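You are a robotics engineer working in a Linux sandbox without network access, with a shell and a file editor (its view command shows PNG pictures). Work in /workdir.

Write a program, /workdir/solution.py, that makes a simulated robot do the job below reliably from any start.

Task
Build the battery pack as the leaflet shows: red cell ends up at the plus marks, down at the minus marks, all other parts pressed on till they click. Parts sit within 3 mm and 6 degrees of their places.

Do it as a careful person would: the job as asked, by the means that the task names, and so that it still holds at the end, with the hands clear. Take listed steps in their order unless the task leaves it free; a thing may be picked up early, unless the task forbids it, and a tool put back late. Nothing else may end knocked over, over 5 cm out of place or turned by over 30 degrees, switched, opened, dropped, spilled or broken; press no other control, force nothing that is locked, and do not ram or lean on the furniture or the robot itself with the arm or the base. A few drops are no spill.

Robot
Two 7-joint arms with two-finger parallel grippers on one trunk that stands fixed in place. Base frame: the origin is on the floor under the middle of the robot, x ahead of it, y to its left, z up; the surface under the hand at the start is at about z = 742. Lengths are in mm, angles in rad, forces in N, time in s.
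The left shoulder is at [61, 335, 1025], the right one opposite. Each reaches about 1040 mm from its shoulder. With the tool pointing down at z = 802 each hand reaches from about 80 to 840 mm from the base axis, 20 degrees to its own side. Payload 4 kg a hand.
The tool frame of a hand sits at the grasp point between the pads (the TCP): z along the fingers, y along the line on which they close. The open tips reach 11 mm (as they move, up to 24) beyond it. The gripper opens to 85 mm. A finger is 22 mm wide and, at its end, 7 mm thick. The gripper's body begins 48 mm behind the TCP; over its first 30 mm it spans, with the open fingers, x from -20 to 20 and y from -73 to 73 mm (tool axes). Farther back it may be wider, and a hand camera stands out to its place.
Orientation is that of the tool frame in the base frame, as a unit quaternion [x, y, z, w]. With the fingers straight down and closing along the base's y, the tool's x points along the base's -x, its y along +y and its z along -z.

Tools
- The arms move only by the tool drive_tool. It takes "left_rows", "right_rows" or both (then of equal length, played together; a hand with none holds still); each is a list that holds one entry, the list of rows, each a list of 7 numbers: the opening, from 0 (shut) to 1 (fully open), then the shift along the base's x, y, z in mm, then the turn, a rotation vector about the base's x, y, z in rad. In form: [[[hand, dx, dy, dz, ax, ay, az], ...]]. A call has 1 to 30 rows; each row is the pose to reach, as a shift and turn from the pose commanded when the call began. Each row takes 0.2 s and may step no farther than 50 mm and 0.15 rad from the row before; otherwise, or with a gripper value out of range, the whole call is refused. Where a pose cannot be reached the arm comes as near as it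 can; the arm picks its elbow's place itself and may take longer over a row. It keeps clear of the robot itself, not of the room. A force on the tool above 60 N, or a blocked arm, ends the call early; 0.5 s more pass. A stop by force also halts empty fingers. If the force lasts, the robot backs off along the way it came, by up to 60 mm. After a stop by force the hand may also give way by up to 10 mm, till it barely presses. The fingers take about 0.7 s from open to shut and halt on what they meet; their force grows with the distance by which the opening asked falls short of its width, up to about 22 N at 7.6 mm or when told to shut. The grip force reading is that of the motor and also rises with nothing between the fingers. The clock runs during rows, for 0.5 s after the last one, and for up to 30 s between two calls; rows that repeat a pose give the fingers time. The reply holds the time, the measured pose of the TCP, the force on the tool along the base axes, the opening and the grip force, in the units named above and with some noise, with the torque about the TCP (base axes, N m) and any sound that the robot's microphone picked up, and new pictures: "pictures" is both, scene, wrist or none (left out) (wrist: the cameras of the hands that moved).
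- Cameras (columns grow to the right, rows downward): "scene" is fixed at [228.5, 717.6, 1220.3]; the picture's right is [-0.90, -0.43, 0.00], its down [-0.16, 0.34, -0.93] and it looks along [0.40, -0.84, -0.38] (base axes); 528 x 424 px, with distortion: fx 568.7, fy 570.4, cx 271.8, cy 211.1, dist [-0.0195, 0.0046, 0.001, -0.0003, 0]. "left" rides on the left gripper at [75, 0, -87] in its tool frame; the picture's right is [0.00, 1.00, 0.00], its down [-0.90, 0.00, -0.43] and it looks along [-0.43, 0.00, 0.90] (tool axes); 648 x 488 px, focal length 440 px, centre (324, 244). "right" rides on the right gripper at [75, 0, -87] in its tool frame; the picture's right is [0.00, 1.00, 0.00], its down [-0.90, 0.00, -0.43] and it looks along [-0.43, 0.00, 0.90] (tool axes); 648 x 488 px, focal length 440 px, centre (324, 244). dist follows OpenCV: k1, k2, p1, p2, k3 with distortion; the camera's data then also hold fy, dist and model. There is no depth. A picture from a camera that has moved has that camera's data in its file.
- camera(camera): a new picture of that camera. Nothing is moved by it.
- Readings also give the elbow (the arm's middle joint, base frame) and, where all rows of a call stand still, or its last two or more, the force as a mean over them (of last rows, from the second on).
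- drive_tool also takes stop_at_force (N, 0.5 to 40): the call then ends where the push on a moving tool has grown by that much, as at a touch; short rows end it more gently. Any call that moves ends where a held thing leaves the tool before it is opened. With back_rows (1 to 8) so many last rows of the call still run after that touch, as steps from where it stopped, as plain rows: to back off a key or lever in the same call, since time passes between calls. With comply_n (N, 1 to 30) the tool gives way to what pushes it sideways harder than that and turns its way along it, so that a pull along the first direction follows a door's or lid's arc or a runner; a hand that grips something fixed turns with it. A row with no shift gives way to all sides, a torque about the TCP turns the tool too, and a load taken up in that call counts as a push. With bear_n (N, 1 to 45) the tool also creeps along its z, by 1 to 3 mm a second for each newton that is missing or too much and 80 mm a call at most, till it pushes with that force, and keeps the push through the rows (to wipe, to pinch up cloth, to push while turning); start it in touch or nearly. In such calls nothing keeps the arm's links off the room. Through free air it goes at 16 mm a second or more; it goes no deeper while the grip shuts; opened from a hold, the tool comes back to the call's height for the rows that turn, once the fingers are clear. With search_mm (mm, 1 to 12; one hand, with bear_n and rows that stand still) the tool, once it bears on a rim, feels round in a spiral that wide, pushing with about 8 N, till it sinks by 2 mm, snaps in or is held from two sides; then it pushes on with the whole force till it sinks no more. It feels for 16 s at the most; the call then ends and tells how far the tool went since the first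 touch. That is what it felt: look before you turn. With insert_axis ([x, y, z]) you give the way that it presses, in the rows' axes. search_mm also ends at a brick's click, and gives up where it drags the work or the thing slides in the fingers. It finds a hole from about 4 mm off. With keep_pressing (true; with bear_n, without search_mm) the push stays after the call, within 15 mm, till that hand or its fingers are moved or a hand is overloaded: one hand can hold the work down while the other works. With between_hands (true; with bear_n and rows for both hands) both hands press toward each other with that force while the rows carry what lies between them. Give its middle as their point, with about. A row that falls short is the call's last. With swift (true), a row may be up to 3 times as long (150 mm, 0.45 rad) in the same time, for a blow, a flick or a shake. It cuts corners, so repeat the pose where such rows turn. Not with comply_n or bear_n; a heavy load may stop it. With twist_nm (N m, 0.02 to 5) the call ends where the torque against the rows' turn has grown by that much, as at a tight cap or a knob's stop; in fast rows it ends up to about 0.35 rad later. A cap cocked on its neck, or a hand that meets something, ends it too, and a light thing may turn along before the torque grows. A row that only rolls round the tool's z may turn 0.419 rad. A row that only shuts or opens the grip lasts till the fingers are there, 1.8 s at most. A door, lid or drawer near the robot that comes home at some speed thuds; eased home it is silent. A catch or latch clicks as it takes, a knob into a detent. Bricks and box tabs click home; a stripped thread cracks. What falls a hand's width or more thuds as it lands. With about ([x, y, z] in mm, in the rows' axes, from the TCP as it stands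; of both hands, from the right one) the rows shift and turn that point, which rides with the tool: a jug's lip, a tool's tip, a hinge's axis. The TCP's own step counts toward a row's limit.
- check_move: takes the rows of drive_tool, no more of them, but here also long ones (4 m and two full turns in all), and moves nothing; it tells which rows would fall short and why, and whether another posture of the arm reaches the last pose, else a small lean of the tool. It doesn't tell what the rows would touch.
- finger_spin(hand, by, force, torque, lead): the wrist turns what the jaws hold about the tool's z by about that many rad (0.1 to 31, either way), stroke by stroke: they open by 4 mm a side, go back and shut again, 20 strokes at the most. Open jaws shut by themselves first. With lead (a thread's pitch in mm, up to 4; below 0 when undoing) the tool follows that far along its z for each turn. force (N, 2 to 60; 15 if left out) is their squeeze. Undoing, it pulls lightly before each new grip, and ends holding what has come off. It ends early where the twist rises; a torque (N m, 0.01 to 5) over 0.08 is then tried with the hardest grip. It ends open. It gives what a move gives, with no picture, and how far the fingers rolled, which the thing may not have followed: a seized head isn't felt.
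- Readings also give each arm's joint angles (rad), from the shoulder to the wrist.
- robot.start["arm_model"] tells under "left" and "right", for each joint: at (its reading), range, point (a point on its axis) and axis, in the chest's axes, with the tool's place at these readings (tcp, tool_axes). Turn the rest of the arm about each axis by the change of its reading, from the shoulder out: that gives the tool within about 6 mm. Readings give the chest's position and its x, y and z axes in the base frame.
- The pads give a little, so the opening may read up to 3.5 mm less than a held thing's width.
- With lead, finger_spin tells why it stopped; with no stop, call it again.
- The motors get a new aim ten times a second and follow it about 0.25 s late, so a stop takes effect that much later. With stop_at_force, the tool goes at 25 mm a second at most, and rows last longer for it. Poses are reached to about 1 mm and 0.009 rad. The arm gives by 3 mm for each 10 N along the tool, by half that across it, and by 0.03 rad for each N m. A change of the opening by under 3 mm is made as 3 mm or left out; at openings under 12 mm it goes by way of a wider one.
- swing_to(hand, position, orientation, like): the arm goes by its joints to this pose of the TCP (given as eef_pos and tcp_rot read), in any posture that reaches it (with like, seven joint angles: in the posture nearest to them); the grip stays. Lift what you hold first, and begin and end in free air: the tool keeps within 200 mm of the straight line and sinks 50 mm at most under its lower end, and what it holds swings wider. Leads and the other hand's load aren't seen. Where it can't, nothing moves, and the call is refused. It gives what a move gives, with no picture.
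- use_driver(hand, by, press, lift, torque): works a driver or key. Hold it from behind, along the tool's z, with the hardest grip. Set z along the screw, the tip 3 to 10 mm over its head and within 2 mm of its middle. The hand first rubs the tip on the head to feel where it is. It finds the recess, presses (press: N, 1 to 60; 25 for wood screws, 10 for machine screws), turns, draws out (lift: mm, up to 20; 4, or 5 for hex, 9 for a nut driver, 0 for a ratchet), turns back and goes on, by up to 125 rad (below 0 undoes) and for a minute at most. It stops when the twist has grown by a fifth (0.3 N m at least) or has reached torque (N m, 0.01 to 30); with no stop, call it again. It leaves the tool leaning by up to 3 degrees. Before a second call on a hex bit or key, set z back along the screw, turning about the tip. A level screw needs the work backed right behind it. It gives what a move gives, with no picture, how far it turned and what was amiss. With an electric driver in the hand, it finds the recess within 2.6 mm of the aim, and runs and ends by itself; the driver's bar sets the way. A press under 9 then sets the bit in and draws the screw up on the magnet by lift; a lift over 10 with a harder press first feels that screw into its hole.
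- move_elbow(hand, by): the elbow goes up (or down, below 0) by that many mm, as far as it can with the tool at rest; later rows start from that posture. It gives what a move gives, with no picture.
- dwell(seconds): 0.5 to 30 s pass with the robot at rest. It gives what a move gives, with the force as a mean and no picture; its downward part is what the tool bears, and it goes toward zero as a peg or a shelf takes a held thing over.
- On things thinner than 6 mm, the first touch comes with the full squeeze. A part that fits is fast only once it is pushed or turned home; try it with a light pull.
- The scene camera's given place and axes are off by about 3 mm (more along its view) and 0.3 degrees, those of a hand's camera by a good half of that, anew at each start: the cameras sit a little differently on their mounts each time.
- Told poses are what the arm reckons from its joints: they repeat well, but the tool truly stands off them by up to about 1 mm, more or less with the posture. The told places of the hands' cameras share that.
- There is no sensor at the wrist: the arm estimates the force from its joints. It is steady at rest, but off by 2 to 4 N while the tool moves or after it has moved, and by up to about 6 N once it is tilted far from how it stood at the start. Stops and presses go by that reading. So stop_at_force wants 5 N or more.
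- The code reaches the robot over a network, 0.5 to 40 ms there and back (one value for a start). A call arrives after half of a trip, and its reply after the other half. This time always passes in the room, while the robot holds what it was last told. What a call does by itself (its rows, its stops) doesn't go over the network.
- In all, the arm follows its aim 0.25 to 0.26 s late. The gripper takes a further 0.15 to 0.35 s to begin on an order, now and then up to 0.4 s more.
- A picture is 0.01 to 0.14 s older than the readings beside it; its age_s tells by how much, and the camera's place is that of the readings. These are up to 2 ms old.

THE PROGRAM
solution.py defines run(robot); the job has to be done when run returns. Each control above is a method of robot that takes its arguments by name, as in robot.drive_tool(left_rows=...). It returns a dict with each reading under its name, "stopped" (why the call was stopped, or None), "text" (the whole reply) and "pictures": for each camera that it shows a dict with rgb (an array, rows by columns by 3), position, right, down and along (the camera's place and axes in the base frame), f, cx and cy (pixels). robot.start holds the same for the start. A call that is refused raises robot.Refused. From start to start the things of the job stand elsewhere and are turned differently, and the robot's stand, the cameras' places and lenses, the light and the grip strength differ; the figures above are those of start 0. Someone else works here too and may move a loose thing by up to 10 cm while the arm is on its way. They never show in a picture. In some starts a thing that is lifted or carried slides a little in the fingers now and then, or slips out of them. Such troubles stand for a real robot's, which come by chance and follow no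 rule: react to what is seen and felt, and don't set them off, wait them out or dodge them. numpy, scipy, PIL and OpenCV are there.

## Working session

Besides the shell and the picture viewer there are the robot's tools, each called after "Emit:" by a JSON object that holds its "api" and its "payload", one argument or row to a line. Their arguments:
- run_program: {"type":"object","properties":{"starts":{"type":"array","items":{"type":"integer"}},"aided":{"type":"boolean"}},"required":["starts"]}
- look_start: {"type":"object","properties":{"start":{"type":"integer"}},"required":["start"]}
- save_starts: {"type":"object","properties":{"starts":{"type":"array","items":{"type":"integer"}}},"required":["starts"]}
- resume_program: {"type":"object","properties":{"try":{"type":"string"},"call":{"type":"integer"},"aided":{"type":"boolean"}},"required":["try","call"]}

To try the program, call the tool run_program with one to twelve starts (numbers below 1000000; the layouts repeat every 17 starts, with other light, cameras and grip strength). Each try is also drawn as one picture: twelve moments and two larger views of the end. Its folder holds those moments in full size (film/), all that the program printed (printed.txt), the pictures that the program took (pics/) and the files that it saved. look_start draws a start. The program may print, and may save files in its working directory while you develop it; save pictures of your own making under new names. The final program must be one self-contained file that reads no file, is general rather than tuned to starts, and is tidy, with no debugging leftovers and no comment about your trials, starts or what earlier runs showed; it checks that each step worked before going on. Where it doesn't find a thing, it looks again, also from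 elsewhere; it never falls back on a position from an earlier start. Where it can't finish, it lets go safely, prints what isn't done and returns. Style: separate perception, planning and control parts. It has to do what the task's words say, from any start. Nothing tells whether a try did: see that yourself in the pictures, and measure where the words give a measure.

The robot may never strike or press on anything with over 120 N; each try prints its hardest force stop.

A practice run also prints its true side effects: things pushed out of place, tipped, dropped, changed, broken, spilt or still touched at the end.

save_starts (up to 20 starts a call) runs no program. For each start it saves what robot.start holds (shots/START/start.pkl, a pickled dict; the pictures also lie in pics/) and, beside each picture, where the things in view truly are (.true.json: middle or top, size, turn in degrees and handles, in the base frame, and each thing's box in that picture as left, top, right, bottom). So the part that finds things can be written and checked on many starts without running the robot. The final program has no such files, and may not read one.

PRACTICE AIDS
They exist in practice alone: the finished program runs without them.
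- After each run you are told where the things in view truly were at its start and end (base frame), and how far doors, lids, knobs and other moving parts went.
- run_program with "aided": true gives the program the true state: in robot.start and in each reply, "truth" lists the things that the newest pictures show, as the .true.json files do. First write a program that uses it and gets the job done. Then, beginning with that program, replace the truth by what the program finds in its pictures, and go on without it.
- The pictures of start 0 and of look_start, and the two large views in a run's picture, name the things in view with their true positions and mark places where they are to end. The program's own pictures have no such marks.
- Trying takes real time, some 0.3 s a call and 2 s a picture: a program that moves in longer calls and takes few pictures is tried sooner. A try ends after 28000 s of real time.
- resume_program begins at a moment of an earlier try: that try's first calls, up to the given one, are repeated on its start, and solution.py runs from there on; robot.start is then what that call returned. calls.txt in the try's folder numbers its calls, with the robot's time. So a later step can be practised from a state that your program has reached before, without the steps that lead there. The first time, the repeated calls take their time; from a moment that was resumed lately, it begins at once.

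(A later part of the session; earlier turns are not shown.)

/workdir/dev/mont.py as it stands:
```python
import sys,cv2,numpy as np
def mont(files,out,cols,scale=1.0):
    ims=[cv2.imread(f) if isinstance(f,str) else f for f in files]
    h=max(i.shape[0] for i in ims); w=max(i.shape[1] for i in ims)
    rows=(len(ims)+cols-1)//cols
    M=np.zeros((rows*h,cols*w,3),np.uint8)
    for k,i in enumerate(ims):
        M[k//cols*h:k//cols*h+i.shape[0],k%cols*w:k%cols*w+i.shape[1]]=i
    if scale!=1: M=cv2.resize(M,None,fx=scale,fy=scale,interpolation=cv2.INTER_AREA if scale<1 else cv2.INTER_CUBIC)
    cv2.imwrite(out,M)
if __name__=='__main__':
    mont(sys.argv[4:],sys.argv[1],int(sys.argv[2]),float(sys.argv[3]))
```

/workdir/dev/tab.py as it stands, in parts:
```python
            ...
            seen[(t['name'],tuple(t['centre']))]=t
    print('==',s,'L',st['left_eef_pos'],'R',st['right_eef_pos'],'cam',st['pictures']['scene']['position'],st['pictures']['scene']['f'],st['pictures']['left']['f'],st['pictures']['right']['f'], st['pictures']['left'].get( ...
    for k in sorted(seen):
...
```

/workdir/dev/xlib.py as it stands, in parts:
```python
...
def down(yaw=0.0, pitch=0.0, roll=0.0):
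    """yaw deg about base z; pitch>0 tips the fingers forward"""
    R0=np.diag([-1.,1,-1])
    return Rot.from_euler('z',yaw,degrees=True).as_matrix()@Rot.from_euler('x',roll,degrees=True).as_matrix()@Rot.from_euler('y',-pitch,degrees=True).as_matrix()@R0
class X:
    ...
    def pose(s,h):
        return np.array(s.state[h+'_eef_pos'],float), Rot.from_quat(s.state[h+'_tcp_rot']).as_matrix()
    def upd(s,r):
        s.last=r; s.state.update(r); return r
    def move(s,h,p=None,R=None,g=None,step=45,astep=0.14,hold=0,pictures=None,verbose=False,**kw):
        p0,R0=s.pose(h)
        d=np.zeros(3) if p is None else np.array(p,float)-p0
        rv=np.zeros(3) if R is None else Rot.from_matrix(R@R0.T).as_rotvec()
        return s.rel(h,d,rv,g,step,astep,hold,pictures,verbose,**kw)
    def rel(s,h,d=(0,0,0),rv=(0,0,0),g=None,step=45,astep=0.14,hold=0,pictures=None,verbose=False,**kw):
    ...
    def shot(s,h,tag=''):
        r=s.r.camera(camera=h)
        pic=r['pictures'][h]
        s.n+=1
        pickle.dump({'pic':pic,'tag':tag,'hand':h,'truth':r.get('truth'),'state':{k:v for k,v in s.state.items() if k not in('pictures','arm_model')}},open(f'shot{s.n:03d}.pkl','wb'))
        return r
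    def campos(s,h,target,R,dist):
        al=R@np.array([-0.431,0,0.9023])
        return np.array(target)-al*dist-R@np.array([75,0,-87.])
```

View /workdir/dev/m2.png

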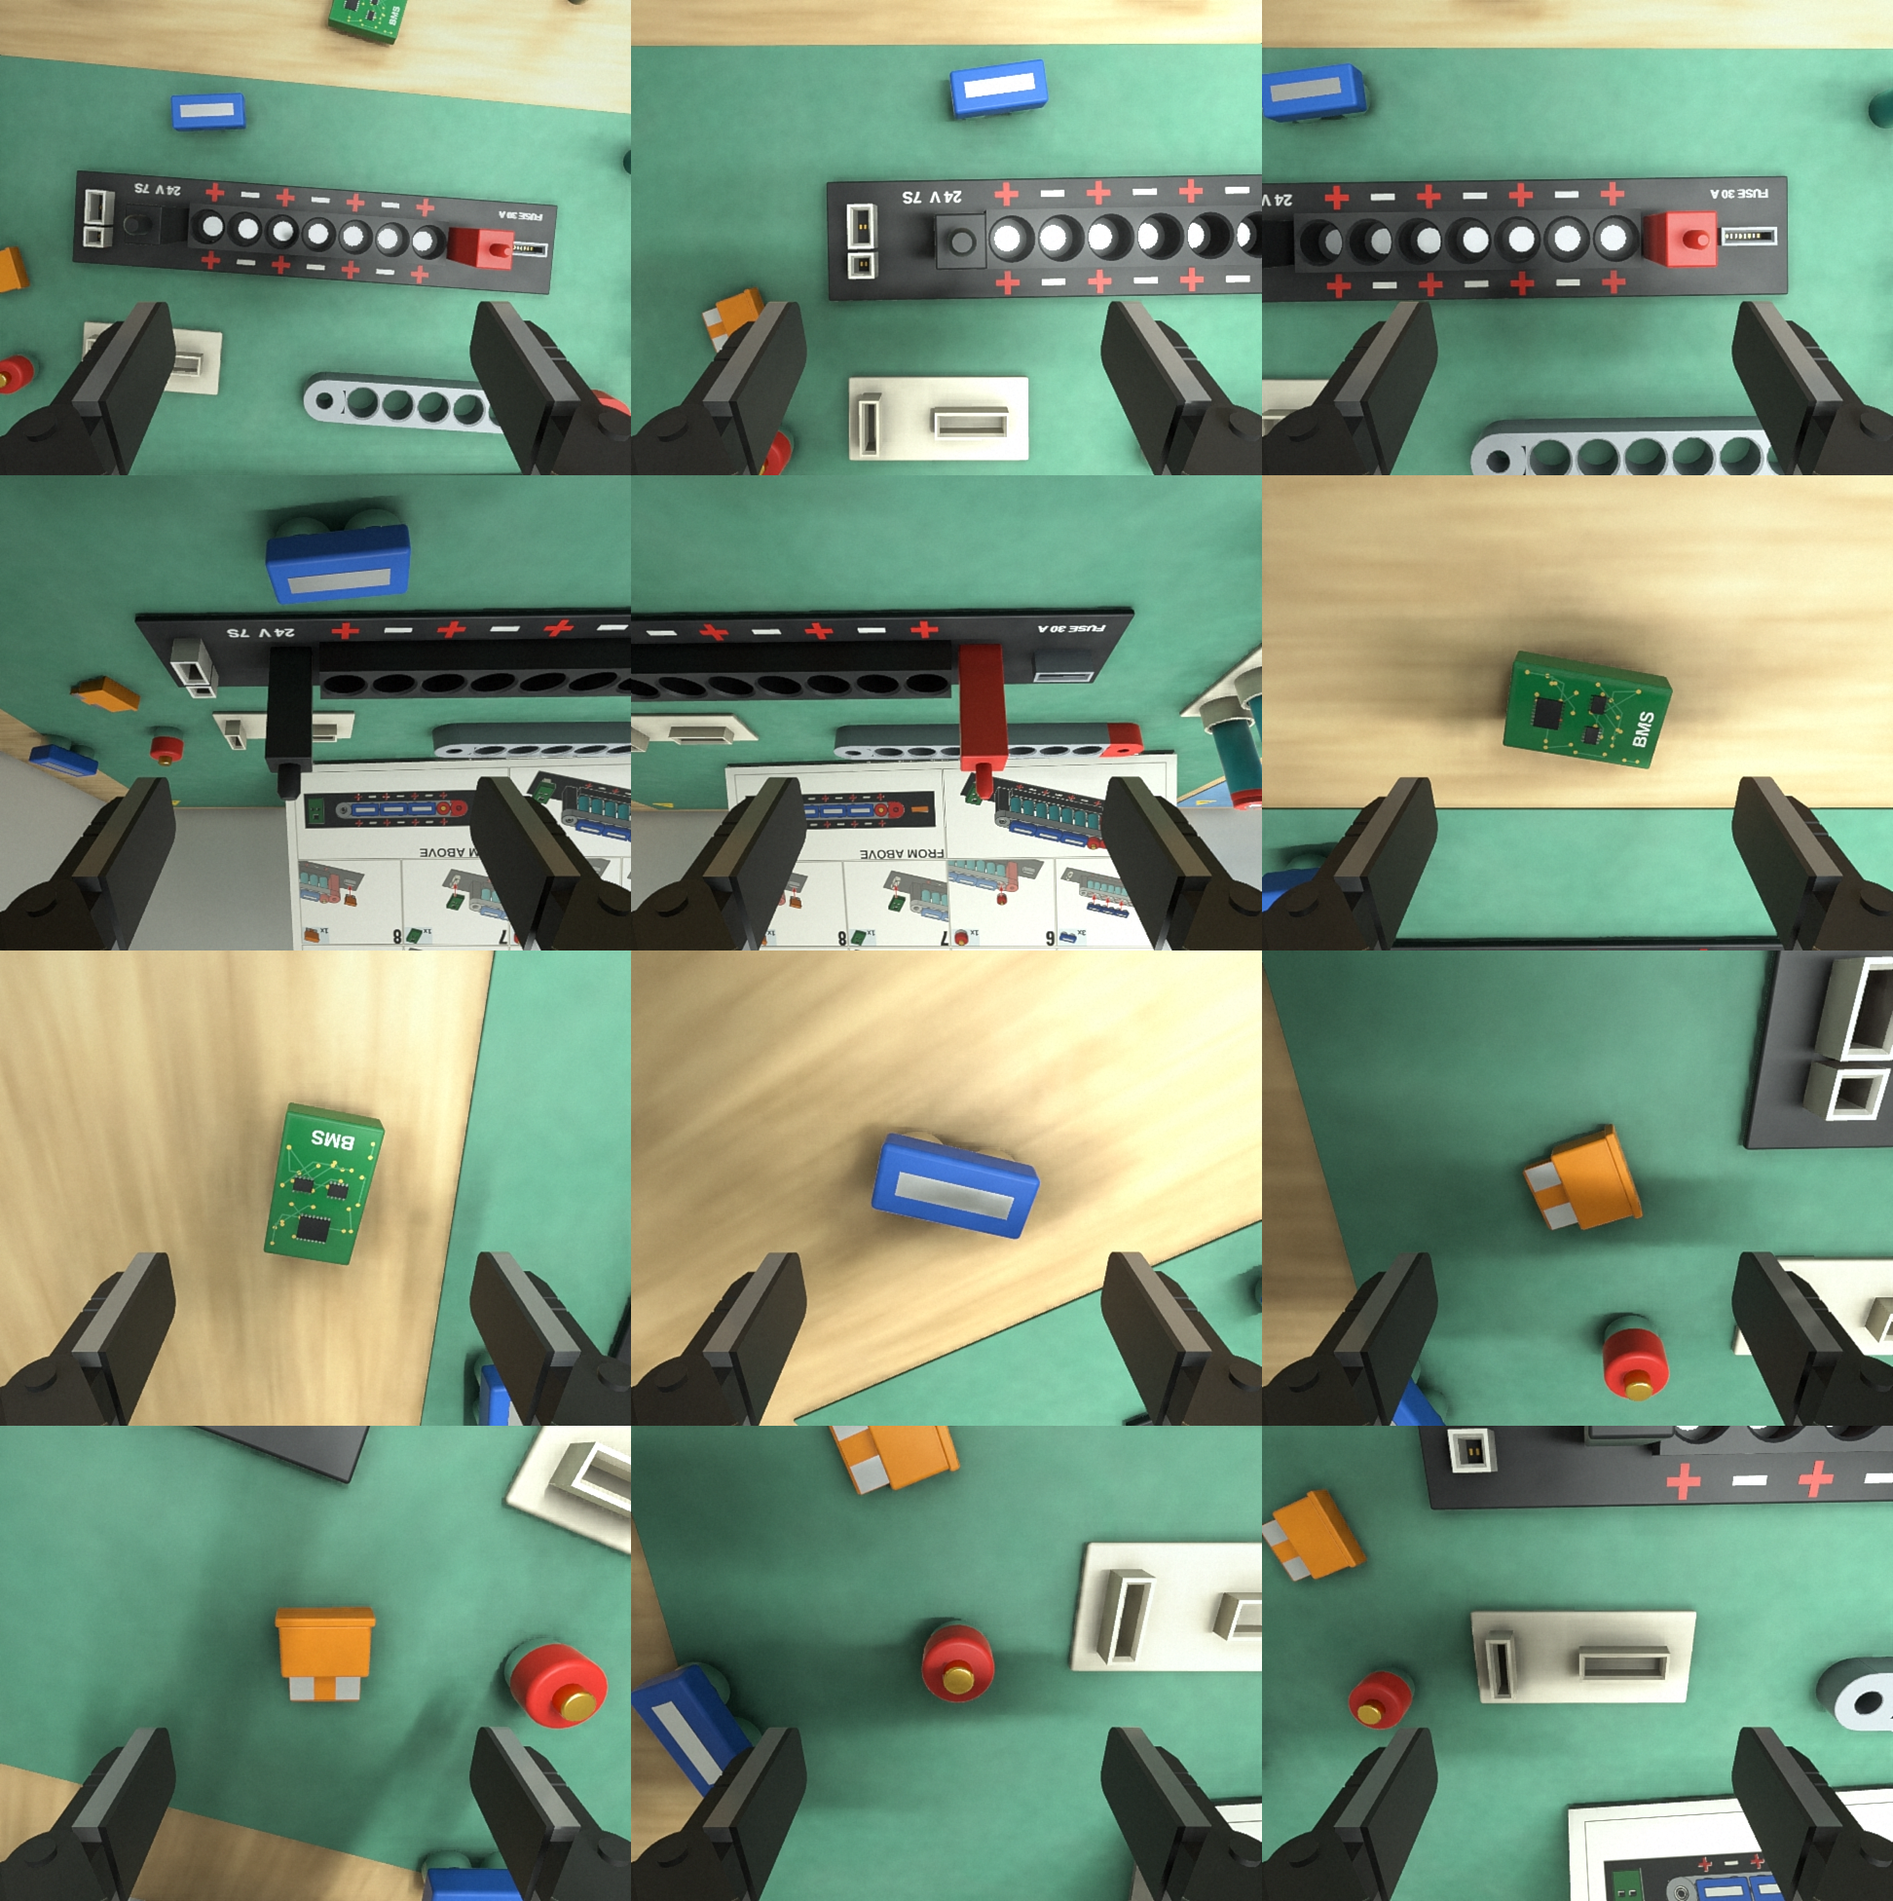

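```bash
cd /workdir
cat > dev/meas.py <<'E'
import pickle,glob,numpy as np,cv2
from scipy.spatial.transform import Rotation as Rot
def load(run):
    return [pickle.load(open(f,'rb')) for f in sorted(glob.glob(f'{run}/shot*.pkl'))]
def camRT(pic,off=np.zeros(6)):
    R=np.array([pic['right'],pic['down'],pic['along']]).T
    U,_,V=np.linalg.svd(R); R=U@V
    return R@Rot.from_rotvec(off[3:]).as_matrix(), np.array(pic['position'])+R@off[:3]
def proj(pic,P,off=np.zeros(6),c=0.0,fs=1.0):
    R,t=camRT(pic,off); q=(np.asarray(P)-t)@R
    return np.stack([pic['cx']+c+fs*pic['f']*q[...,0]/q[...,2],pic['cy']+c+fs*pic['f']*q[...,1]/q[...,2]],-1)
def ortho(pic,origin,ax,ay,xr,yr,s,off=np.zeros(6),grid=10):
    xs=np.arange(xr[0],xr[1],1/s); ys=np.arange(yr[1],yr[0],-1/s)
    P=np.array(origin)+xs[None,:,None]*np.array(ax)+ys[:,None,None]*np.array(ay)
    uv=proj(pic,P,off).astype(np.float32)
    im=cv2.remap(np.ascontiguousarray(pic['rgb'][...,::-1]),uv[...,0],uv[...,1],cv2.INTER_CUBIC)
    if grid:
        o=im.copy()
        for x in range(int(np.ceil(xr[0]/grid))*grid,int(xr[1]),grid):
            u=int(round((x-xr[0])*s)); cv2.line(o,(u,0),(u,im.shape[0]),(0,255,255),1); cv2.putText(im,str(x),(u+2,11),0,0.38,(255,0,255),1)
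        for y in range(int(np.ceil(yr[0]/grid))*grid,int(yr[1]),grid):
            v=int(round((yr[1]-y)*s)); cv2.line(o,(0,v),(im.shape[1],v),(0,255,255),1); cv2.putText(im,str(y),(2,v-2),0,0.38,(255,0,255),1)
        im=cv2.addWeighted(im,0.75,o,0.25,0)
    return im
E
cat > dev/ba.py <<'E'
import sys; sys.path.insert(0,'dev')
from meas import *
from scipy.optimize import least_squares
S=load('runs/004_start0')[:14]
yaw=np.radians(-89)
def marks(p):
    x,y,z,yaw,x0,pitch,yy=p
    L=np.array([[x0+pitch*k,s*yy,0] for k in range(7) for s in(-1,1)])
    return L@Rot.from_euler('z',yaw).as_matrix().T+[x,y,z]
p0=np.array([569,-111,746,yaw,-76,26.5,23.5])
obs=[]
for i,s in enumerate(S):
    rgb=s['pic']['rgb'].astype(float)
    uv=proj(s['pic'],marks(p0))
    m=rgb[...,0]
    lab=cv2.connectedComponentsWithStats((m>140).astype(np.uint8))
    n=0
    for j,(u,v) in enumerate(uv):
        d=np.hypot(*(lab[3]-[u,v]).T); k=d.argmin()
        if d[k]<12 and 25<lab[2][k,4]<900:
            x,y,w,h,a=lab[2][k]
            if x<3 or y<3 or x+w>645 or y+h>485: continue
            mk=cv2.dilate((lab[1]==k).astype(np.uint8),np.ones((5,5)))>0
            lo=np.percentile(m[mk],15); hi=np.percentile(m[lab[1]==k],60)
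            wt=np.clip((m-lo)/(hi-lo),0.15,0.85)-0.15; wt*=mk
            yy,xx=np.mgrid[:488,:648]
            obs.append((i,j,(wt*xx).sum()/wt.sum(),(wt*yy).sum()/wt.sum())); n+=1
    print(i,s['tag'],n)
obs=np.array(obs)
def res(q):
    M=marks(np.r_[q[:4],-76,q[5:7]]); r=[]
    for i in np.unique(obs[:,0]).astype(int):
        o=obs[obs[:,0]==i]
        r.append((proj(S[i]['pic'],M[o[:,1].astype(int)],q[7:13],fs=q[13])-o[:,2:]).ravel())
    return np.concatenate(r+[q[7:10]*0.01,[(q[13]-1)*W]])
for W in (1e5,1):
    f=least_squares(res,np.r_[p0,np.zeros(6),1],loss='cauchy',f_scale=0.4,x_scale='jac')
    print(f.x.round(4),np.degrees(f.x[3]),np.median(abs(f.fun)))
    r=f.fun[:-4].reshape(-1,2)
    for i in np.unique(obs[:,0]): print(int(i),np.median(r[obs[:,0]==i],0).round(2),end='; ')
    print()
    if W>1: np.save('dev/ba0.npy',f.x)
E
python3 dev/ba.py
```

```text
0 modsock 0
1 sockets 6
2 fusesock 1
3 modsock 0
4 sockets 14
5 fusesock 7
6 modsock 9
7 sockets 10
8 fusesock 8
9 top 14
10 top 3
11 top 7
12 side 0
13 side 3
[ 5.683249e+02 -1.076749e+02  7.462306e+02 -1.556000e+00 -7.294540e+01
  2.598880e+01  2.510950e+01 -1.926900e+00  3.992000e-01  1.621000e-01
 -3.000000e-04  8.000000e-04  2.100000e-03  1.000000e+00] -89.15249670724799 0.12540621268402674
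1 [ 0.06 -0.65]; 2 [0.36 0.02]; 4 [ 0.12 -0.04]; 5 [-0.31  0.08]; 6 [0.1  0.01]; 7 [ 0.05 -0.3 ]; 8 [-0.24  0.23]; 9 [0.07 0.02]; 10 [-0.13  0.03]; 11 [-0.02  0.03]; 13 [-0.22  0.05]; 
[ 5.683253e+02 -1.076760e+02  7.462294e+02 -1.556000e+00  1.243810e+01
  2.598830e+01  2.510910e+01 -1.928800e+00  4.004000e-01  1.080000e-01
 -2.000000e-04  8.000000e-04  2.100000e-03  1.000200e+00] -89.15228085143728 0.12364781693474924
1 [ 0.06 -0.65]; 2 [0.37 0.02]; 4 [ 0.12 -0.04]; 5 [-0.31  0.08]; 6 [0.1  0.01]; 7 [ 0.05 -0.3 ]; 8 [-0.24  0.23]; 9 [0.07 0.02]; 10 [-0.13  0.03]; 11 [-0.02  0.03]; 13 [-0.22  0.05]; 
```

```bash
cd /workdir; cat > dev/o1.py <<'E'
import sys; sys.path.insert(0,'dev')
from meas import *
from mont import mont
S=load('runs/004_start0'); q=np.load('dev/ba0.npy'); off=q[7:13]
yaw=q[3]; ax=np.array([np.cos(yaw),np.sin(yaw),0]); ay=np.array([-np.sin(yaw),np.cos(yaw),0]); az=np.array([0,0,1.])
O=np.r_[q[:2],742]+2*ax
ims=[]
ims.append(ortho(S[10]['pic'],O+az*4,ax,ay,(50,190),(-45,45),6,off))
ims.append(ortho(S[11]['pic'],O+az*4,ax,ay,(-190,-50),(-45,45),6,off))
ims.append(ortho(S[12]['pic'],O-ay*13,ax,az,(50,190),(-5,95),6,off))
ims.append(ortho(S[13]['pic'],O-ay*13,ax,az,(-190,-50),(-5,95),6,off))
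mont(ims,'dev/m1.png',2)
E
python3 dev/o1.py
```

```text
(no output)
```

View /workdir/dev/m1.png

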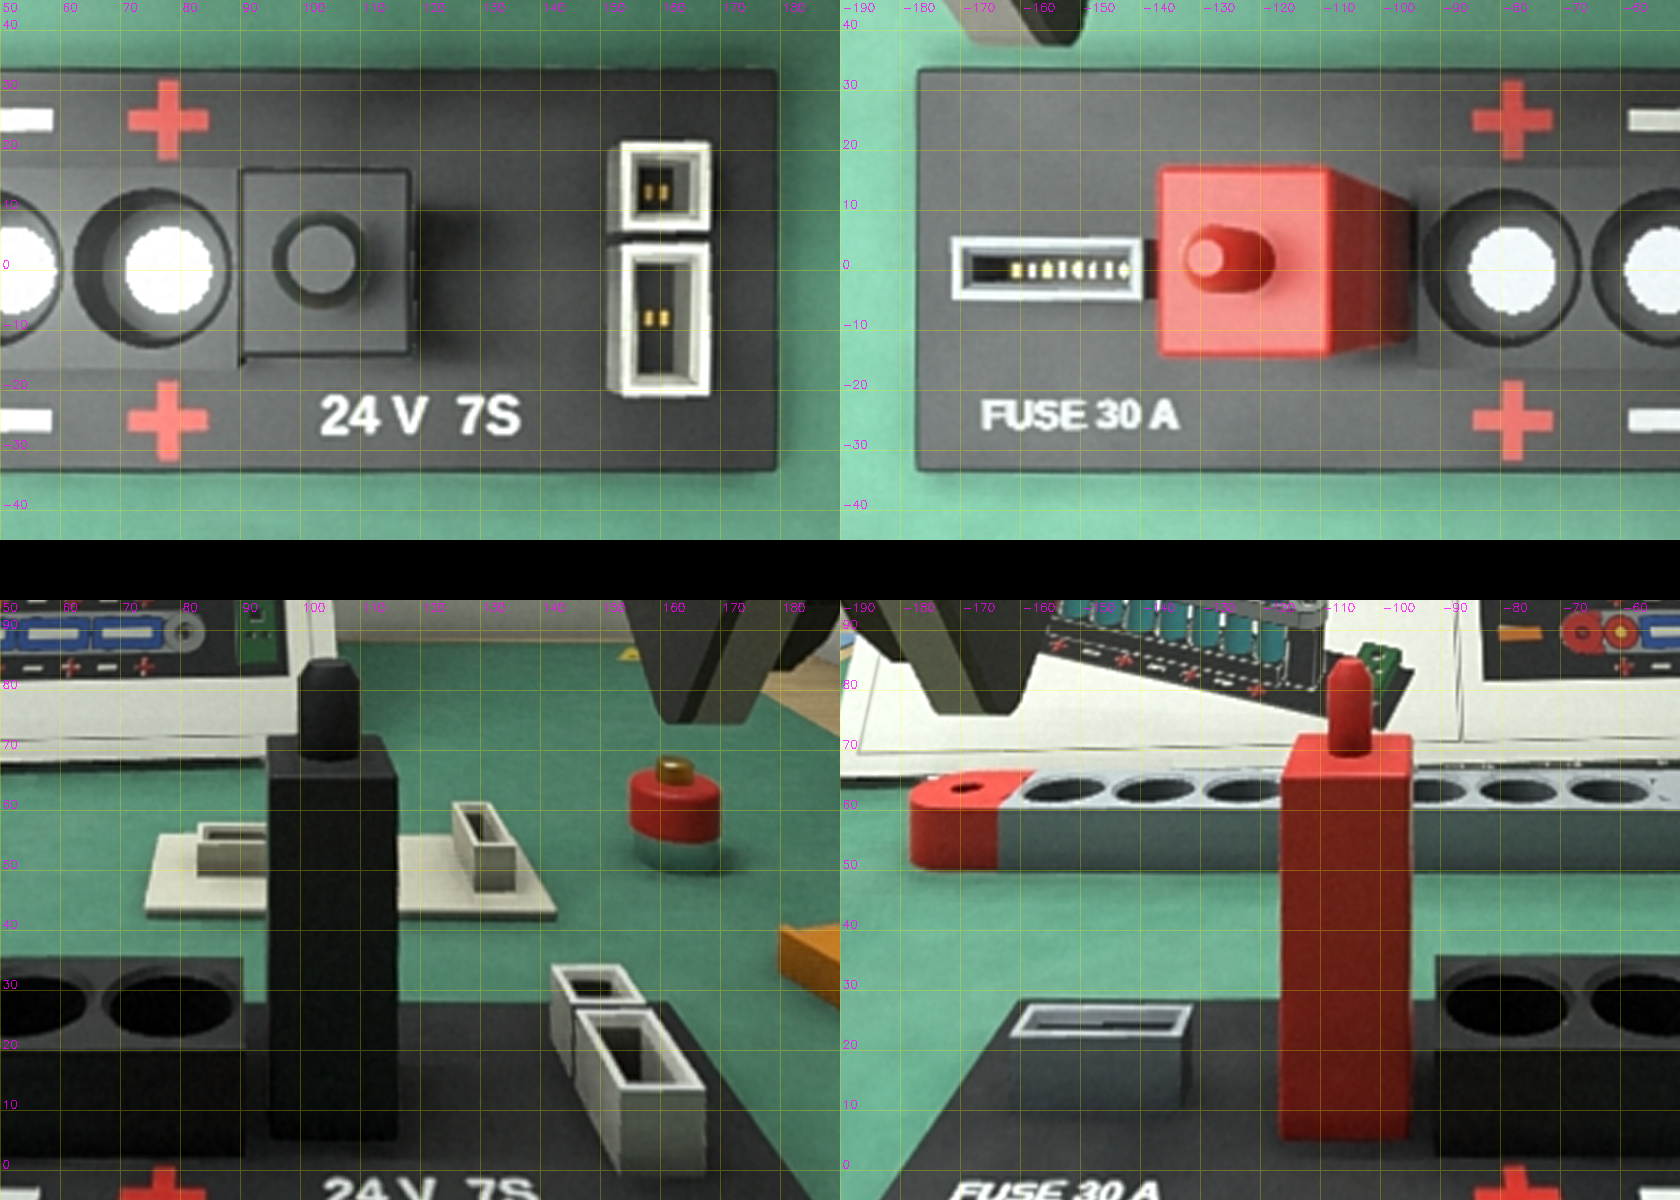

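```bash
cd /workdir
cat >> dev/xlib.py <<'E'
class Kin:
    def __init__(s,start,h):
        m=start['arm_model'][h]; s.q0=np.array(m['at']); s.pt=np.array(m['point'])+start['chest position']; s.ax=np.array(m['axis']); s.ax/=np.linalg.norm(s.ax,axis=1)[:,None]
        s.tcp=np.array(m['tcp'])+start['chest position']; s.R=np.array(m['tool_axes']).T; s.lim=np.array(m['range'])
    def fk(s,q):
        R=np.eye(3); t=np.zeros(3); P=[];A=[]
        for i in range(7):
            P.append(R@s.pt[i]+t); A.append(R@s.ax[i])
            Q=Rot.from_rotvec(s.ax[i]*(q[i]-s.q0[i])).as_matrix()
            t=t+R@(s.pt[i]-Q@s.pt[i]); R=R@Q
        return R@s.tcp+t,R@s.R,np.array(P),np.array(A)
    def ik(s,q,p,R,n=60,pull=None):
        q=np.array(q,float)
        for _ in range(n):
            pp,RR,P,A=s.fk(q)
            e=np.r_[(p-pp)/1000,Rot.from_matrix(R@RR.T).as_rotvec()]
            J=np.c_[np.cross(A,pp-P)/1000,A].T
            Ji=J.T@np.linalg.inv(J@J.T+1e-5*np.eye(6))
            dq=Ji@e
            if pull is not None: dq+=(np.eye(7)-Ji@J)@pull(q)
            q+=dq*min(1,0.2/max(1e-9,abs(dq).max()))
        return q
E
cat > solution.py <<'E'
import sys; sys.path.insert(0,'/workdir/dev')
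from xlib import *
def run(robot):
    x=X(robot); K={h:Kin(robot.start,h) for h in('left','right')}
    def mv(h,p,R,**kw):
        q=np.array(x.state[h+'_joint angles']); p0,R0=x.pose(h); rv=Rot.from_matrix(R@R0.T).as_rotvec()
        for k in range(1,21): q=K[h].ik(q,p0+(np.array(p)-p0)*k/20,Rot.from_rotvec(rv*k/20).as_matrix()@R0,3)
        t=time.time(); t0=x.state['time_s']; r=x.move(h,p,R,**kw)
        print(h,p,'pred',q.round(2),'got',np.round(r[h+'_joint angles'],2),'err',(x.pose(h)[0]-p).round(1),Rot.from_matrix(x.pose(h)[1]@R.T).as_rotvec().round(3),'dt',round(r['time_s']-t0,1),round(time.time()-t,1))
    mv('left',[450,350,1000],down(0))
    mv('right',[500,-200,900],down(-90))
    mv('right',[500,-200,900],down(-200))
    mv('right',[650,-100,900],down(-90))
    mv('right',[350,100,900],down(-90))
    mv('right',[500,-200,900],down(-90,40))
    mv('right',[500,-200,900],down(-90,-40))
    mv('right',[500,-200,900],down(-90,0))
    r=x.upd(robot.move_elbow(hand='right',by=200)); print(r['text'])
    mv('right',[500,-200,950],down(-90,0))
    q=K['right'].ik(x.state['right_joint angles'],np.array([400,-250,1000.]),down(0),pull=lambda q:-0.3*q*np.array([0,0,1,0,0,0,0]))
    r=x.upd(robot.swing_to(hand='right',position=[400,-250,1000],orientation=list(Rot.from_matrix(down(0)).as_quat()),like=list(q))); print(q.round(2),r['text'])
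    print(robot.check_move(right_rows=[[[1,0,0,0,0,0,0.5],[1,0,0,0,0,0,1.0],[1,500,0,0,0,0,1.0]]]))
    mv('left',[450,200,950],down(-90,45))
    mv('left',[450,40,900],down(-90,90))
    mv('right',[385,20,1090],down(0,-25.5))
    x.move('right',x.campos('right',[450,110,900],down(0,-25.5),260)+[0,-50,0],down(0,-25.5),hold=1)
    for g in (1,0.5,0.25,0):
        r=x.rel('left',g=g,hold=4); print(g,r['left_width'],r['time_s']); x.shot('right','grip'); x.shot('left','own')
    x.rel('left',rv=[0,-1.57,0],g=0.25,hold=3); x.shot('right','grip')
E
```

```text
(no output)
```

Emit:
{"api": "run_program", "payload": {
  "starts": [0]
}}

```text
start 0: the program ran to its end; ended at 47 s after 30 calls; force stops 0; side effects: none; picture: runs/005_start0/film.png
truly, at the start (base frame, mm): battery pack base middle [569.0, -111.0, 783.0], turned -89.0 degrees; teal battery cell middle [371.0, 68.0, 775.0], turned 99.0 degrees; teal battery cell middle [494.0, 126.0, 777.0], turned 106.0 degrees; teal battery cell middle [593.0, 167.0, 781.0], turned -90.0 degrees; teal battery cell middle [633.0, 167.0, 781.0], turned -90.0 degrees; teal battery cell middle [533.0, 215.0, 781.0], turned -90.0 degrees; teal battery cell middle [573.0, 215.0, 781.0], turned -90.0 degrees; teal battery cell middle [716.0, 278.0, 777.0], turned -76.0 degrees; upper cell holder middle [688.0, 10.0, 751.0], turned -89.0 degrees; blue cell link middle [718.0, -418.0, 753.0], turned 19.0 degrees; blue cell link middle [382.0, -297.0, 751.0], turned 46.0 degrees; blue cell link middle [490.0, -195.0, 753.0], turned 97.0 degrees; red terminal cap middle [688.0, -322.0, 756.0], turned 62.0 degrees; green protection module middle [408.0, -89.0, 750.0], turned 169.0 degrees; orange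 blade fuse middle [617.0, -342.0, 747.0], turned -160.0 degrees; cell rack middle [573.0, 191.0, 752.0], turned 0.0 degrees
truly, at the end (base frame, mm): battery pack base middle [569.0, -111.0, 783.0], turned -89.0 degrees; teal battery cell middle [371.0, 68.0, 775.0], turned 99.0 degrees; teal battery cell middle [494.0, 126.0, 777.0], turned 106.0 degrees; teal battery cell middle [593.0, 167.0, 781.0], turned -90.0 degrees; teal battery cell middle [633.0, 167.0, 781.0], turned -90.0 degrees; teal battery cell middle [533.0, 215.0, 781.0], turned -90.0 degrees; teal battery cell middle [573.0, 215.0, 781.0], turned -90.0 degrees; teal battery cell middle [716.0, 278.0, 777.0], turned -76.0 degrees; upper cell holder middle [688.0, 10.0, 751.0], turned -89.0 degrees; blue cell link middle [718.0, -418.0, 753.0], turned 19.0 degrees; blue cell link middle [382.0, -297.0, 751.0], turned 46.0 degrees; blue cell link middle [490.0, -195.0, 753.0], turned 97.0 degrees; red terminal cap middle [688.0, -322.0, 756.0], turned 62.0 degrees; green protection module middle [408.0, -89.0, 750.0], turned 169.0 degrees; orange blade fuse middle [617.0, -342.0, 747.0], turned -160.0 degrees; cell rack middle [573.0, 191.0, 752.0], turned 0.0 degrees
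elbow: [161.0, 386.9, 1429.1]
right_eef_pos: [499.9, -200.0, 899.9]
right_tcp_rot: [0.706, 0.708, 0.0, -0.001]
right_contact_force: [0.3, 0.7, -1.7]
right_moment: [-0.17, 0.07, -0.17]
right_width: 85.2
right_grasp_force: 0.0
right_joint angles: [0.126, 0.52, -0.234, 1.684, 0.14, 0.951, 1.162]
right_elbow: [267.1, -310.0, 1391.1]
right hand out of reach, approached as far as the arm can: row 1
chest position: [0.1, -0.0, 1024.7]
chest axes: [[1.0, 0.0, 0.0], [0.0, 1.0, 0.0], [0.0, 0.0, 1.0]]
hardest press of base, trunk or arm so far: 33 N
stops so far: 1
right [500, -200, 950] pred [ 0.12  0.46 -0.24  1.6   0.12  1.1   1.18] got [ 0.11  0.46 -0.25  1.61  0.12  1.09  1.18] err [0.  0.  0.4] [ 0.004 -0.001 -0.   ] dt 1.0 0.3
[ 0.23  0.15 -0.    1.85  0.    1.14  2.91] time_s: 29.9
left_eef_pos: [450.3, 348.5, 1000.6]
left_tcp_rot: [0.0, 1.0, 0.0, 0.0]
left_contact_force: [-0.2, 0.3, 0.1]
left_moment: [-0.36, -0.19, 0.19]
left_width: 85.2
left_grasp_force: 0.0
left_joint angles: [-0.459, 0.288, -0.529, 1.716, 0.155, 1.178, 3.03]
left_elbow: [162.0, 387.1, 1429.0]
right_eef_pos: [399.6, -249.7, 1000.1]
right_tcp_rot: [-0.001, 1.0, 0.002, 0.001]
right_contact_force: [0.1, 0.4, -1.9]
right_moment: [0.01, 0.0, -0.14]
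right_width: 85.2
right_grasp_force: 0.1
right_joint angles: [0.18, 0.15, -0.054, 1.852, 0.007, 1.136, 2.908]
right_elbow: [122.9, -324.3, 1441.1]
chest position: [0.1, -0.0, 1024.7]
chest axes: [[1.0, 0.0, 0.0], [0.0, 1.0, 0.0], [0.0, 0.0, 1.0]]
hardest press of base, trunk or arm so far: 33 N
stops so far: 1
{'stopped': None, 'text': 'right hand would fall short: row 3 (row 3: joint 6, 7 at its end (1 is at the shoulder); short by 346.0 mm and 0.0 rad; no clear posture reaches the last pose from here)', 'right hand would fall short': 'row 3 (row 3: joint 6, 7 at its end (1 is at the shoulder); short by 346.0 mm and 0.0 rad; no clear posture reaches the last pose from here)', 'pictures': {}}
left [450, 200, 950] pred [-0.92  0.76 -1.09  1.91 -0.18  0.81  4.81] got [-0.48  1.88 -2.74  1.97  1.37  2.05  3.06] err [ 0.4 19.5  6.4] [0.08  0.079 0.191] dt 3.5 1.4
left [450, 40, 900] pred [-0.18  2.65 -2.88  1.98  1.53  1.44  3.82] got [-0.42  1.95 -2.8   2.01  1.4   2.05  3.06] err [ -2.4 160.7  51.8] [0.785 0.142 0.144] dt 0.7 0.3
right [385, 20, 1090] pred [ 0.58  0.68 -0.18  0.84 -0.19  1.95  2.36] got [ 0.58  0.68 -0.19  0.84 -0.18  1.96  2.35] err [-0.9  0.1  0. ] [-0.008 -0.004  0.002] dt 2.0 0.8
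1 85.2 39.1
0.5 42.8 41.3
0.25 20.8 43.3
0 0.0 45.3
```

```bash
cd /workdir; grep -vE "_(moment|grasp_force|width|contact_force):|^chest" runs/005_start0/printed.txt | cut -c1-900
```

```text
left [450, 350, 1000] pred [-0.45  0.29 -0.51  1.72  0.15  1.18  3.04] got [-0.47  0.29 -0.53  1.72  0.15  1.18  3.04] err [-0.2 -0.3 -0.3] [-0.004 -0.002  0.   ] dt 2.0 0.8
right [500, -200, 900] pred [ 0.09  0.53 -0.3   1.68  0.18  0.96  1.12] got [ 0.08  0.53 -0.3   1.68  0.18  0.96  1.12] err [-0.4  0.  -0.7] [-0.     0.003 -0.001] dt 2.9 1.2
right [500, -200, 900] pred [ 0.42  0.51  0.19  1.7  -0.12  0.95 -0.53] got [ 0.41  0.5   0.18  1.69 -0.11  0.96 -0.53] err [ 0.5 -0.1  1.3] [-0.002  0.     0.003] dt 3.3 1.2
right [650, -100, 900] pred [ 0.26  0.92 -0.27  0.92  0.22  1.33  1.08] got [ 0.26  0.92 -0.28  0.92  0.23  1.34  1.08] err [-0.4  0.1 -0.6] [-0.004  0.001 -0.003] dt 3.4 1.3
right [350, 100, 900] pred [ 0.79  0.65 -0.31  1.46  0.21  1.06  0.43] got [ 0.79  0.65 -0.31  1.46  0.21  1.06  0.42] err [0.4 0.2 0.4] [ 0.003  0.    -0.003] dt 2.6 1.1
right [500, -200, 900] pred [ 0.61  0.78 -0.06  1.42  0.58  1.44  0.69] got [ 0.62  0.78 -0.04  1.43  0.57  1.43  0.69] err [-1.   0.3 -1.1] [0.004 0.001 0.006] dt 2.8 1.2
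-- right [ 1.  -0.3  1.1] [ 1.392  0.004 -0.005] {} 
 time_s: 20.4
left_eef_pos: [450.0, 348.7, 1000.7]
left_tcp_rot: [-0.001, 1.0, 0.0, 0.0]
left_joint angles: [-0.461, 0.288, -0.529, 1.717, 0.155, 1.178, 3.032]
left_elbow: [161.0, 386.9, 1429.1]
right_eef_pos: [499.9, -196.9, 901.2]
right_tcp_rot: [0.684, 0.691, 0.169, -0.165]
right_joint angles: [-0.375, 0.585, -0.52, 1.787, -0.274, 0.817, 1.702]
right_elbow: [270.9, -420.1, 1376.9]
right joints allow a turn about the tool's z of: [5.411, -2.618]
the right upper arm leant on something, up to 40 N
hardest press of base, trunk or arm so far: 33 N
stops so far: 1
stopped in row 10 (right hand): the arm was blocked (upper arm on something outside); the commanded pose is now the measured one
right [500, -200, 900] pred [-0.61  0.72 -0.7   1.8  -0.36  0.81  1.87] got [-0.38  0.58 -0.52  1.79 -0.27  0.82  1.7 ] err [-0.1  3.1  1.2] [-0.222 -0.009  0.007] dt 3.4 1.3
right [500, -200, 900] pred [ 0.13  0.52 -0.23  1.68  0.14  0.95  1.16] got [ 0.12  0.52 -0.23  1.68  0.14  0.96  1.16] err [ 0.3 -0.7 -0.1] [ 0.003  0.003 -0.   ] dt 1.3 0.8
time_s: 22.5
left_eef_pos: [450.0, 348.6, 1000.7]
left_tcp_rot: [-0.001, 1.0, 0.0, 0.0]
left_joint angles: [-0.459, 0.288, -0.529, 1.717, 0.155, 1.178, 3.032]
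left_elbow: [161.0, 386.9, 1429.1]
right_eef_pos: [499.9, -200.0, 899.9]
right_tcp_rot: [0.706, 0.708, 0.0, -0.001]
right_joint angles: [0.126, 0.52, -0.234, 1.684, 0.14, 0.951, 1.162]
right_elbow: [267.1, -310.0, 1391.1]
right hand out of reach, approached as far as the arm can: row 1
hardest press of base, trunk or arm so far: 33 N
stops so far: 1
right [500, -200, 950] pred [ 0.12  0.46 -0.24  1.6   0.12  1.1   1.18] got [ 0.11  0.46 -0.25  1.61  0.12  1.09  1.18] err [0.  0.  0.4] [ 0.004 -0.001 -0.   ] dt 1.0 0.3
[ 0.23  0.15 -0.    1.85  0.    1.14  2.91] time_s: 29.9
left_eef_pos: [450.3, 348.5, 1000.6]
left_tcp_rot: [0.0, 1.0, 0.0, 0.0]
left_joint angles: [-0.459, 0.288, -0.529, 1.716, 0.155, 1.178, 3.03]
left_elbow: [162.0, 387.1, 1429.0]
right_eef_pos: [399.6, -249.7, 1000.1]
right_tcp_rot: [-0.001, 1.0, 0.002, 0.001]
right_joint angles: [0.18, 0.15, -0.054, 1.852, 0.007, 1.136, 2.908]
right_elbow: [122.9, -324.3, 1441.1]
hardest press of base, trunk or arm so far: 33 N
stops so far: 1
{'stopped': None, 'text': 'right hand would fall short: row 3 (row 3: joint 6, 7 at its end (1 is at the shoulder); short by 346.0 mm and 0.0 rad; no clear posture reaches the last pose from here)', 'right hand would fall short': 'row 3 (row 3: joint 6, 7 at its end (1 is at the shoulder); short by 346.0 mm and 0.0 rad; no clear posture reaches the last pose from here)', 'pictures': {}}
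left [450, 200, 950] pred [-0.92  0.76 -1.09  1.91 -0.18  0.81  4.81] got [-0.48  1.88 -2.74  1.97  1.37  2.05  3.06] err [ 0.4 19.5  6.4] [0.08  0.079 0.191] dt 3.5 1.4
left [450, 40, 900] pred [-0.18  2.65 -2.88  1.98  1.53  1.44  3.82] got [-0.42  1.95 -2.8   2.01  1.4   2.05  3.06] err [ -2.4 160.7  51.8] [0.785 0.142 0.144] dt 0.7 0.3
right [385, 20, 1090] pred [ 0.58  0.68 -0.18  0.84 -0.19  1.95  2.36] got [ 0.58  0.68 -0.19  0.84 -0.18  1.96  2.35] err [-0.9  0.1  0. ] [-0.008 -0.004  0.002] dt 2.0 0.8
1 85.2 39.1
0.5 42.8 41.3
0.25 20.8 43.3
0 0.0 45.3
```

```bash
cd /workdir
cat > solution.py <<'E'
import sys; sys.path.insert(0,'/workdir/dev')
from xlib import *
def run(robot):
    x=X(robot)
    x.move('left',[450,200,950],down(90))
    x.move('left',[450,40,900],down(90,-90))
    r=x.move('right',x.campos('right',[450,110,900],down(0,-25.5),280)+[0,-40,0],down(0,-25.5),hold=1)
    print(r['text'])
    for g in (1,0.5,0.25,0):
        r=x.rel('left',g=g,hold=4); print(g,r['left_width'],r['time_s']); x.shot('right','grip'); x.shot('left','own')
    x.rel('left',rv=[0,1.57,0],g=0.25,hold=3,verbose=True); x.shot('right','grip')
E
```

```text
(no output)
```

Emit:
{"api": "run_program", "payload": {
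  "starts": [0],
  "aided": true
}}

```text
start 0: the program ran to its end; ended at 20 s after 17 calls; force stops 0; side effects: none; picture: runs/006_start0/film.png
truly, at the start (base frame, mm): battery pack base middle [569.0, -111.0, 783.0], turned -89.0 degrees; teal battery cell middle [371.0, 68.0, 775.0], turned 99.0 degrees; teal battery cell middle [494.0, 126.0, 777.0], turned 106.0 degrees; teal battery cell middle [593.0, 167.0, 781.0], turned -90.0 degrees; teal battery cell middle [633.0, 167.0, 781.0], turned -90.0 degrees; teal battery cell middle [533.0, 215.0, 781.0], turned -90.0 degrees; teal battery cell middle [573.0, 215.0, 781.0], turned -90.0 degrees; teal battery cell middle [716.0, 278.0, 777.0], turned -76.0 degrees; upper cell holder middle [688.0, 10.0, 751.0], turned -89.0 degrees; blue cell link middle [718.0, -418.0, 753.0], turned 19.0 degrees; blue cell link middle [382.0, -297.0, 751.0], turned 46.0 degrees; blue cell link middle [490.0, -195.0, 753.0], turned 97.0 degrees; red terminal cap middle [688.0, -322.0, 756.0], turned 62.0 degrees; green protection module middle [408.0, -89.0, 750.0], turned 169.0 degrees; orange blade fuse middle [617.0, -342.0, 747.0], turned -160.0 degrees; cell rack middle [573.0, 191.0, 752.0], turned 0.0 degrees
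truly, at the end (base frame, mm): battery pack base middle [569.0, -111.0, 783.0], turned -89.0 degrees; teal battery cell middle [371.0, 68.0, 775.0], turned 99.0 degrees; teal battery cell middle [494.0, 126.0, 777.0], turned 106.0 degrees; teal battery cell middle [593.0, 167.0, 781.0], turned -90.0 degrees; teal battery cell middle [633.0, 167.0, 781.0], turned -90.0 degrees; teal battery cell middle [533.0, 215.0, 781.0], turned -90.0 degrees; teal battery cell middle [716.0, 278.0, 777.0], turned -76.0 degrees; upper cell holder middle [688.0, 10.0, 751.0], turned -89.0 degrees; blue cell link middle [718.0, -418.0, 753.0], turned 19.0 degrees; blue cell link middle [382.0, -297.0, 751.0], turned 46.0 degrees; blue cell link middle [490.0, -195.0, 753.0], turned 97.0 degrees; red terminal cap middle [688.0, -322.0, 756.0], turned 62.0 degrees; green protection module middle [408.0, -89.0, 750.0], turned 169.0 degrees; cell rack middle [573.0, 191.0, 752.0], turned 0.0 degrees; white spacer bar middle [533.0, 336.0, 754.0], turned -93.0 degrees; fuse stand middle [673.0, -227.0, 750.0], turned 0.0 degrees
time_s: 8.5
left_eef_pos: [449.8, 40.6, 899.7]
left_tcp_rot: [0.501, -0.5, 0.502, 0.498]
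left_contact_force: [-0.3, 0.6, -3.6]
left_moment: [-0.46, -0.12, -0.48]
left_width: 85.2
left_grasp_force: 0.0
left_joint angles: [-0.614, 1.368, -0.817, 1.976, -1.119, 0.798, 2.904]
left_elbow: [392.0, 573.0, 1114.0]
right_eef_pos: [476.4, 18.2, 1061.2]
right_tcp_rot: [0.002, 0.982, -0.001, -0.187]
right_contact_force: [0.6, 0.7, -0.7]
right_moment: [-0.32, 0.09, 0.01]
right_width: 85.2
right_grasp_force: 0.0
right_joint angles: [0.499, 0.906, -0.36, 0.492, 0.026, 2.054, 2.382]
right_elbow: [353.0, -177.0, 1286.0]
right hand out of reach, approached as far as the arm can: row 7 (row 7: joint 6 at its end (1 is at the shoulder); short by 8.0 mm and 0.017 rad)
right joints allow a turn about the tool's z of: [5.585, -0.698]
chest position: [0.1, -0.0, 1024.7]
chest axes: [[1.0, 0.0, 0.0], [0.0, 1.0, 0.0], [0.0, 0.0, 1.0]]
1 85.2 10.0
0.5 42.8 12.2
0.25 20.8 14.2
0 0.0 16.2
-- left [0. 0. 0.] [0.   1.57 0.  ] {} 
 time_s: 19.8
left_eef_pos: [449.7, 40.4, 899.7]
left_tcp_rot: [0.709, -0.002, 0.0, 0.705]
left_contact_force: [1.0, 0.7, -4.2]
left_mean force: [0.81, 0.73, -4.32]
left_moment: [-0.6, -0.17, -0.69]
left_width: 20.8
left_grasp_force: 0.0
left_joint angles: [-0.48, 1.243, -0.602, 1.976, -1.265, 1.016, 1.424]
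left_elbow: [408.8, 519.0, 1164.0]
right_eef_pos: [476.5, 18.1, 1061.1]
right_tcp_rot: [0.0, 0.982, 0.003, -0.189]
right_contact_force: [-0.9, 1.0, -0.4]
right_mean force: [-0.86, 0.9, -0.41]
right_moment: [-0.29, -0.11, -0.03]
right_width: 85.2
right_grasp_force: 0.1
right_joint angles: [0.492, 0.906, -0.363, 0.497, 0.021, 2.049, 2.384]
right_elbow: [352.8, -179.0, 1286.1]
left joints allow a turn about the tool's z of: [3.665, -4.538]
chest position: [0.1, -0.0, 1024.7]
chest axes: [[1.0, 0.0, 0.0], [0.0, 1.0, 0.0], [0.0, 0.0, 1.0]]
```

```bash
cd /workdir; cat > dev/o2.py <<'E'
import sys; sys.path.insert(0,'dev')
from meas import *
from mont import mont
S=load('runs/006_start0'); q=np.load('dev/ba0.npy'); off=q[7:13]
ims=[]
for i in (0,2,4,8):
    st=S[i]['state']; O=np.array(st['left_eef_pos']); R=Rot.from_quat(st['left_tcp_rot']).as_matrix()
    up=R.T@[0,0,1]; print(up.round(2),st['left_width'])
    ay=R[:,1] if abs(up[0])>0.7 else R[:,0]
    ims.append(ortho(S[i]['pic'],O,R[:,2],ay,(-220,40),(-100,120),3.2,off,grid=20))
mont(ims,'dev/m1.png',2)
E
python3 dev/o2.py
```

```text
[ 1. -0. -0.] 85.2
[ 1. -0. -0.] 42.8
[ 1. -0. -0.] 20.8
[ 0.    1.   -0.01] 20.8
```

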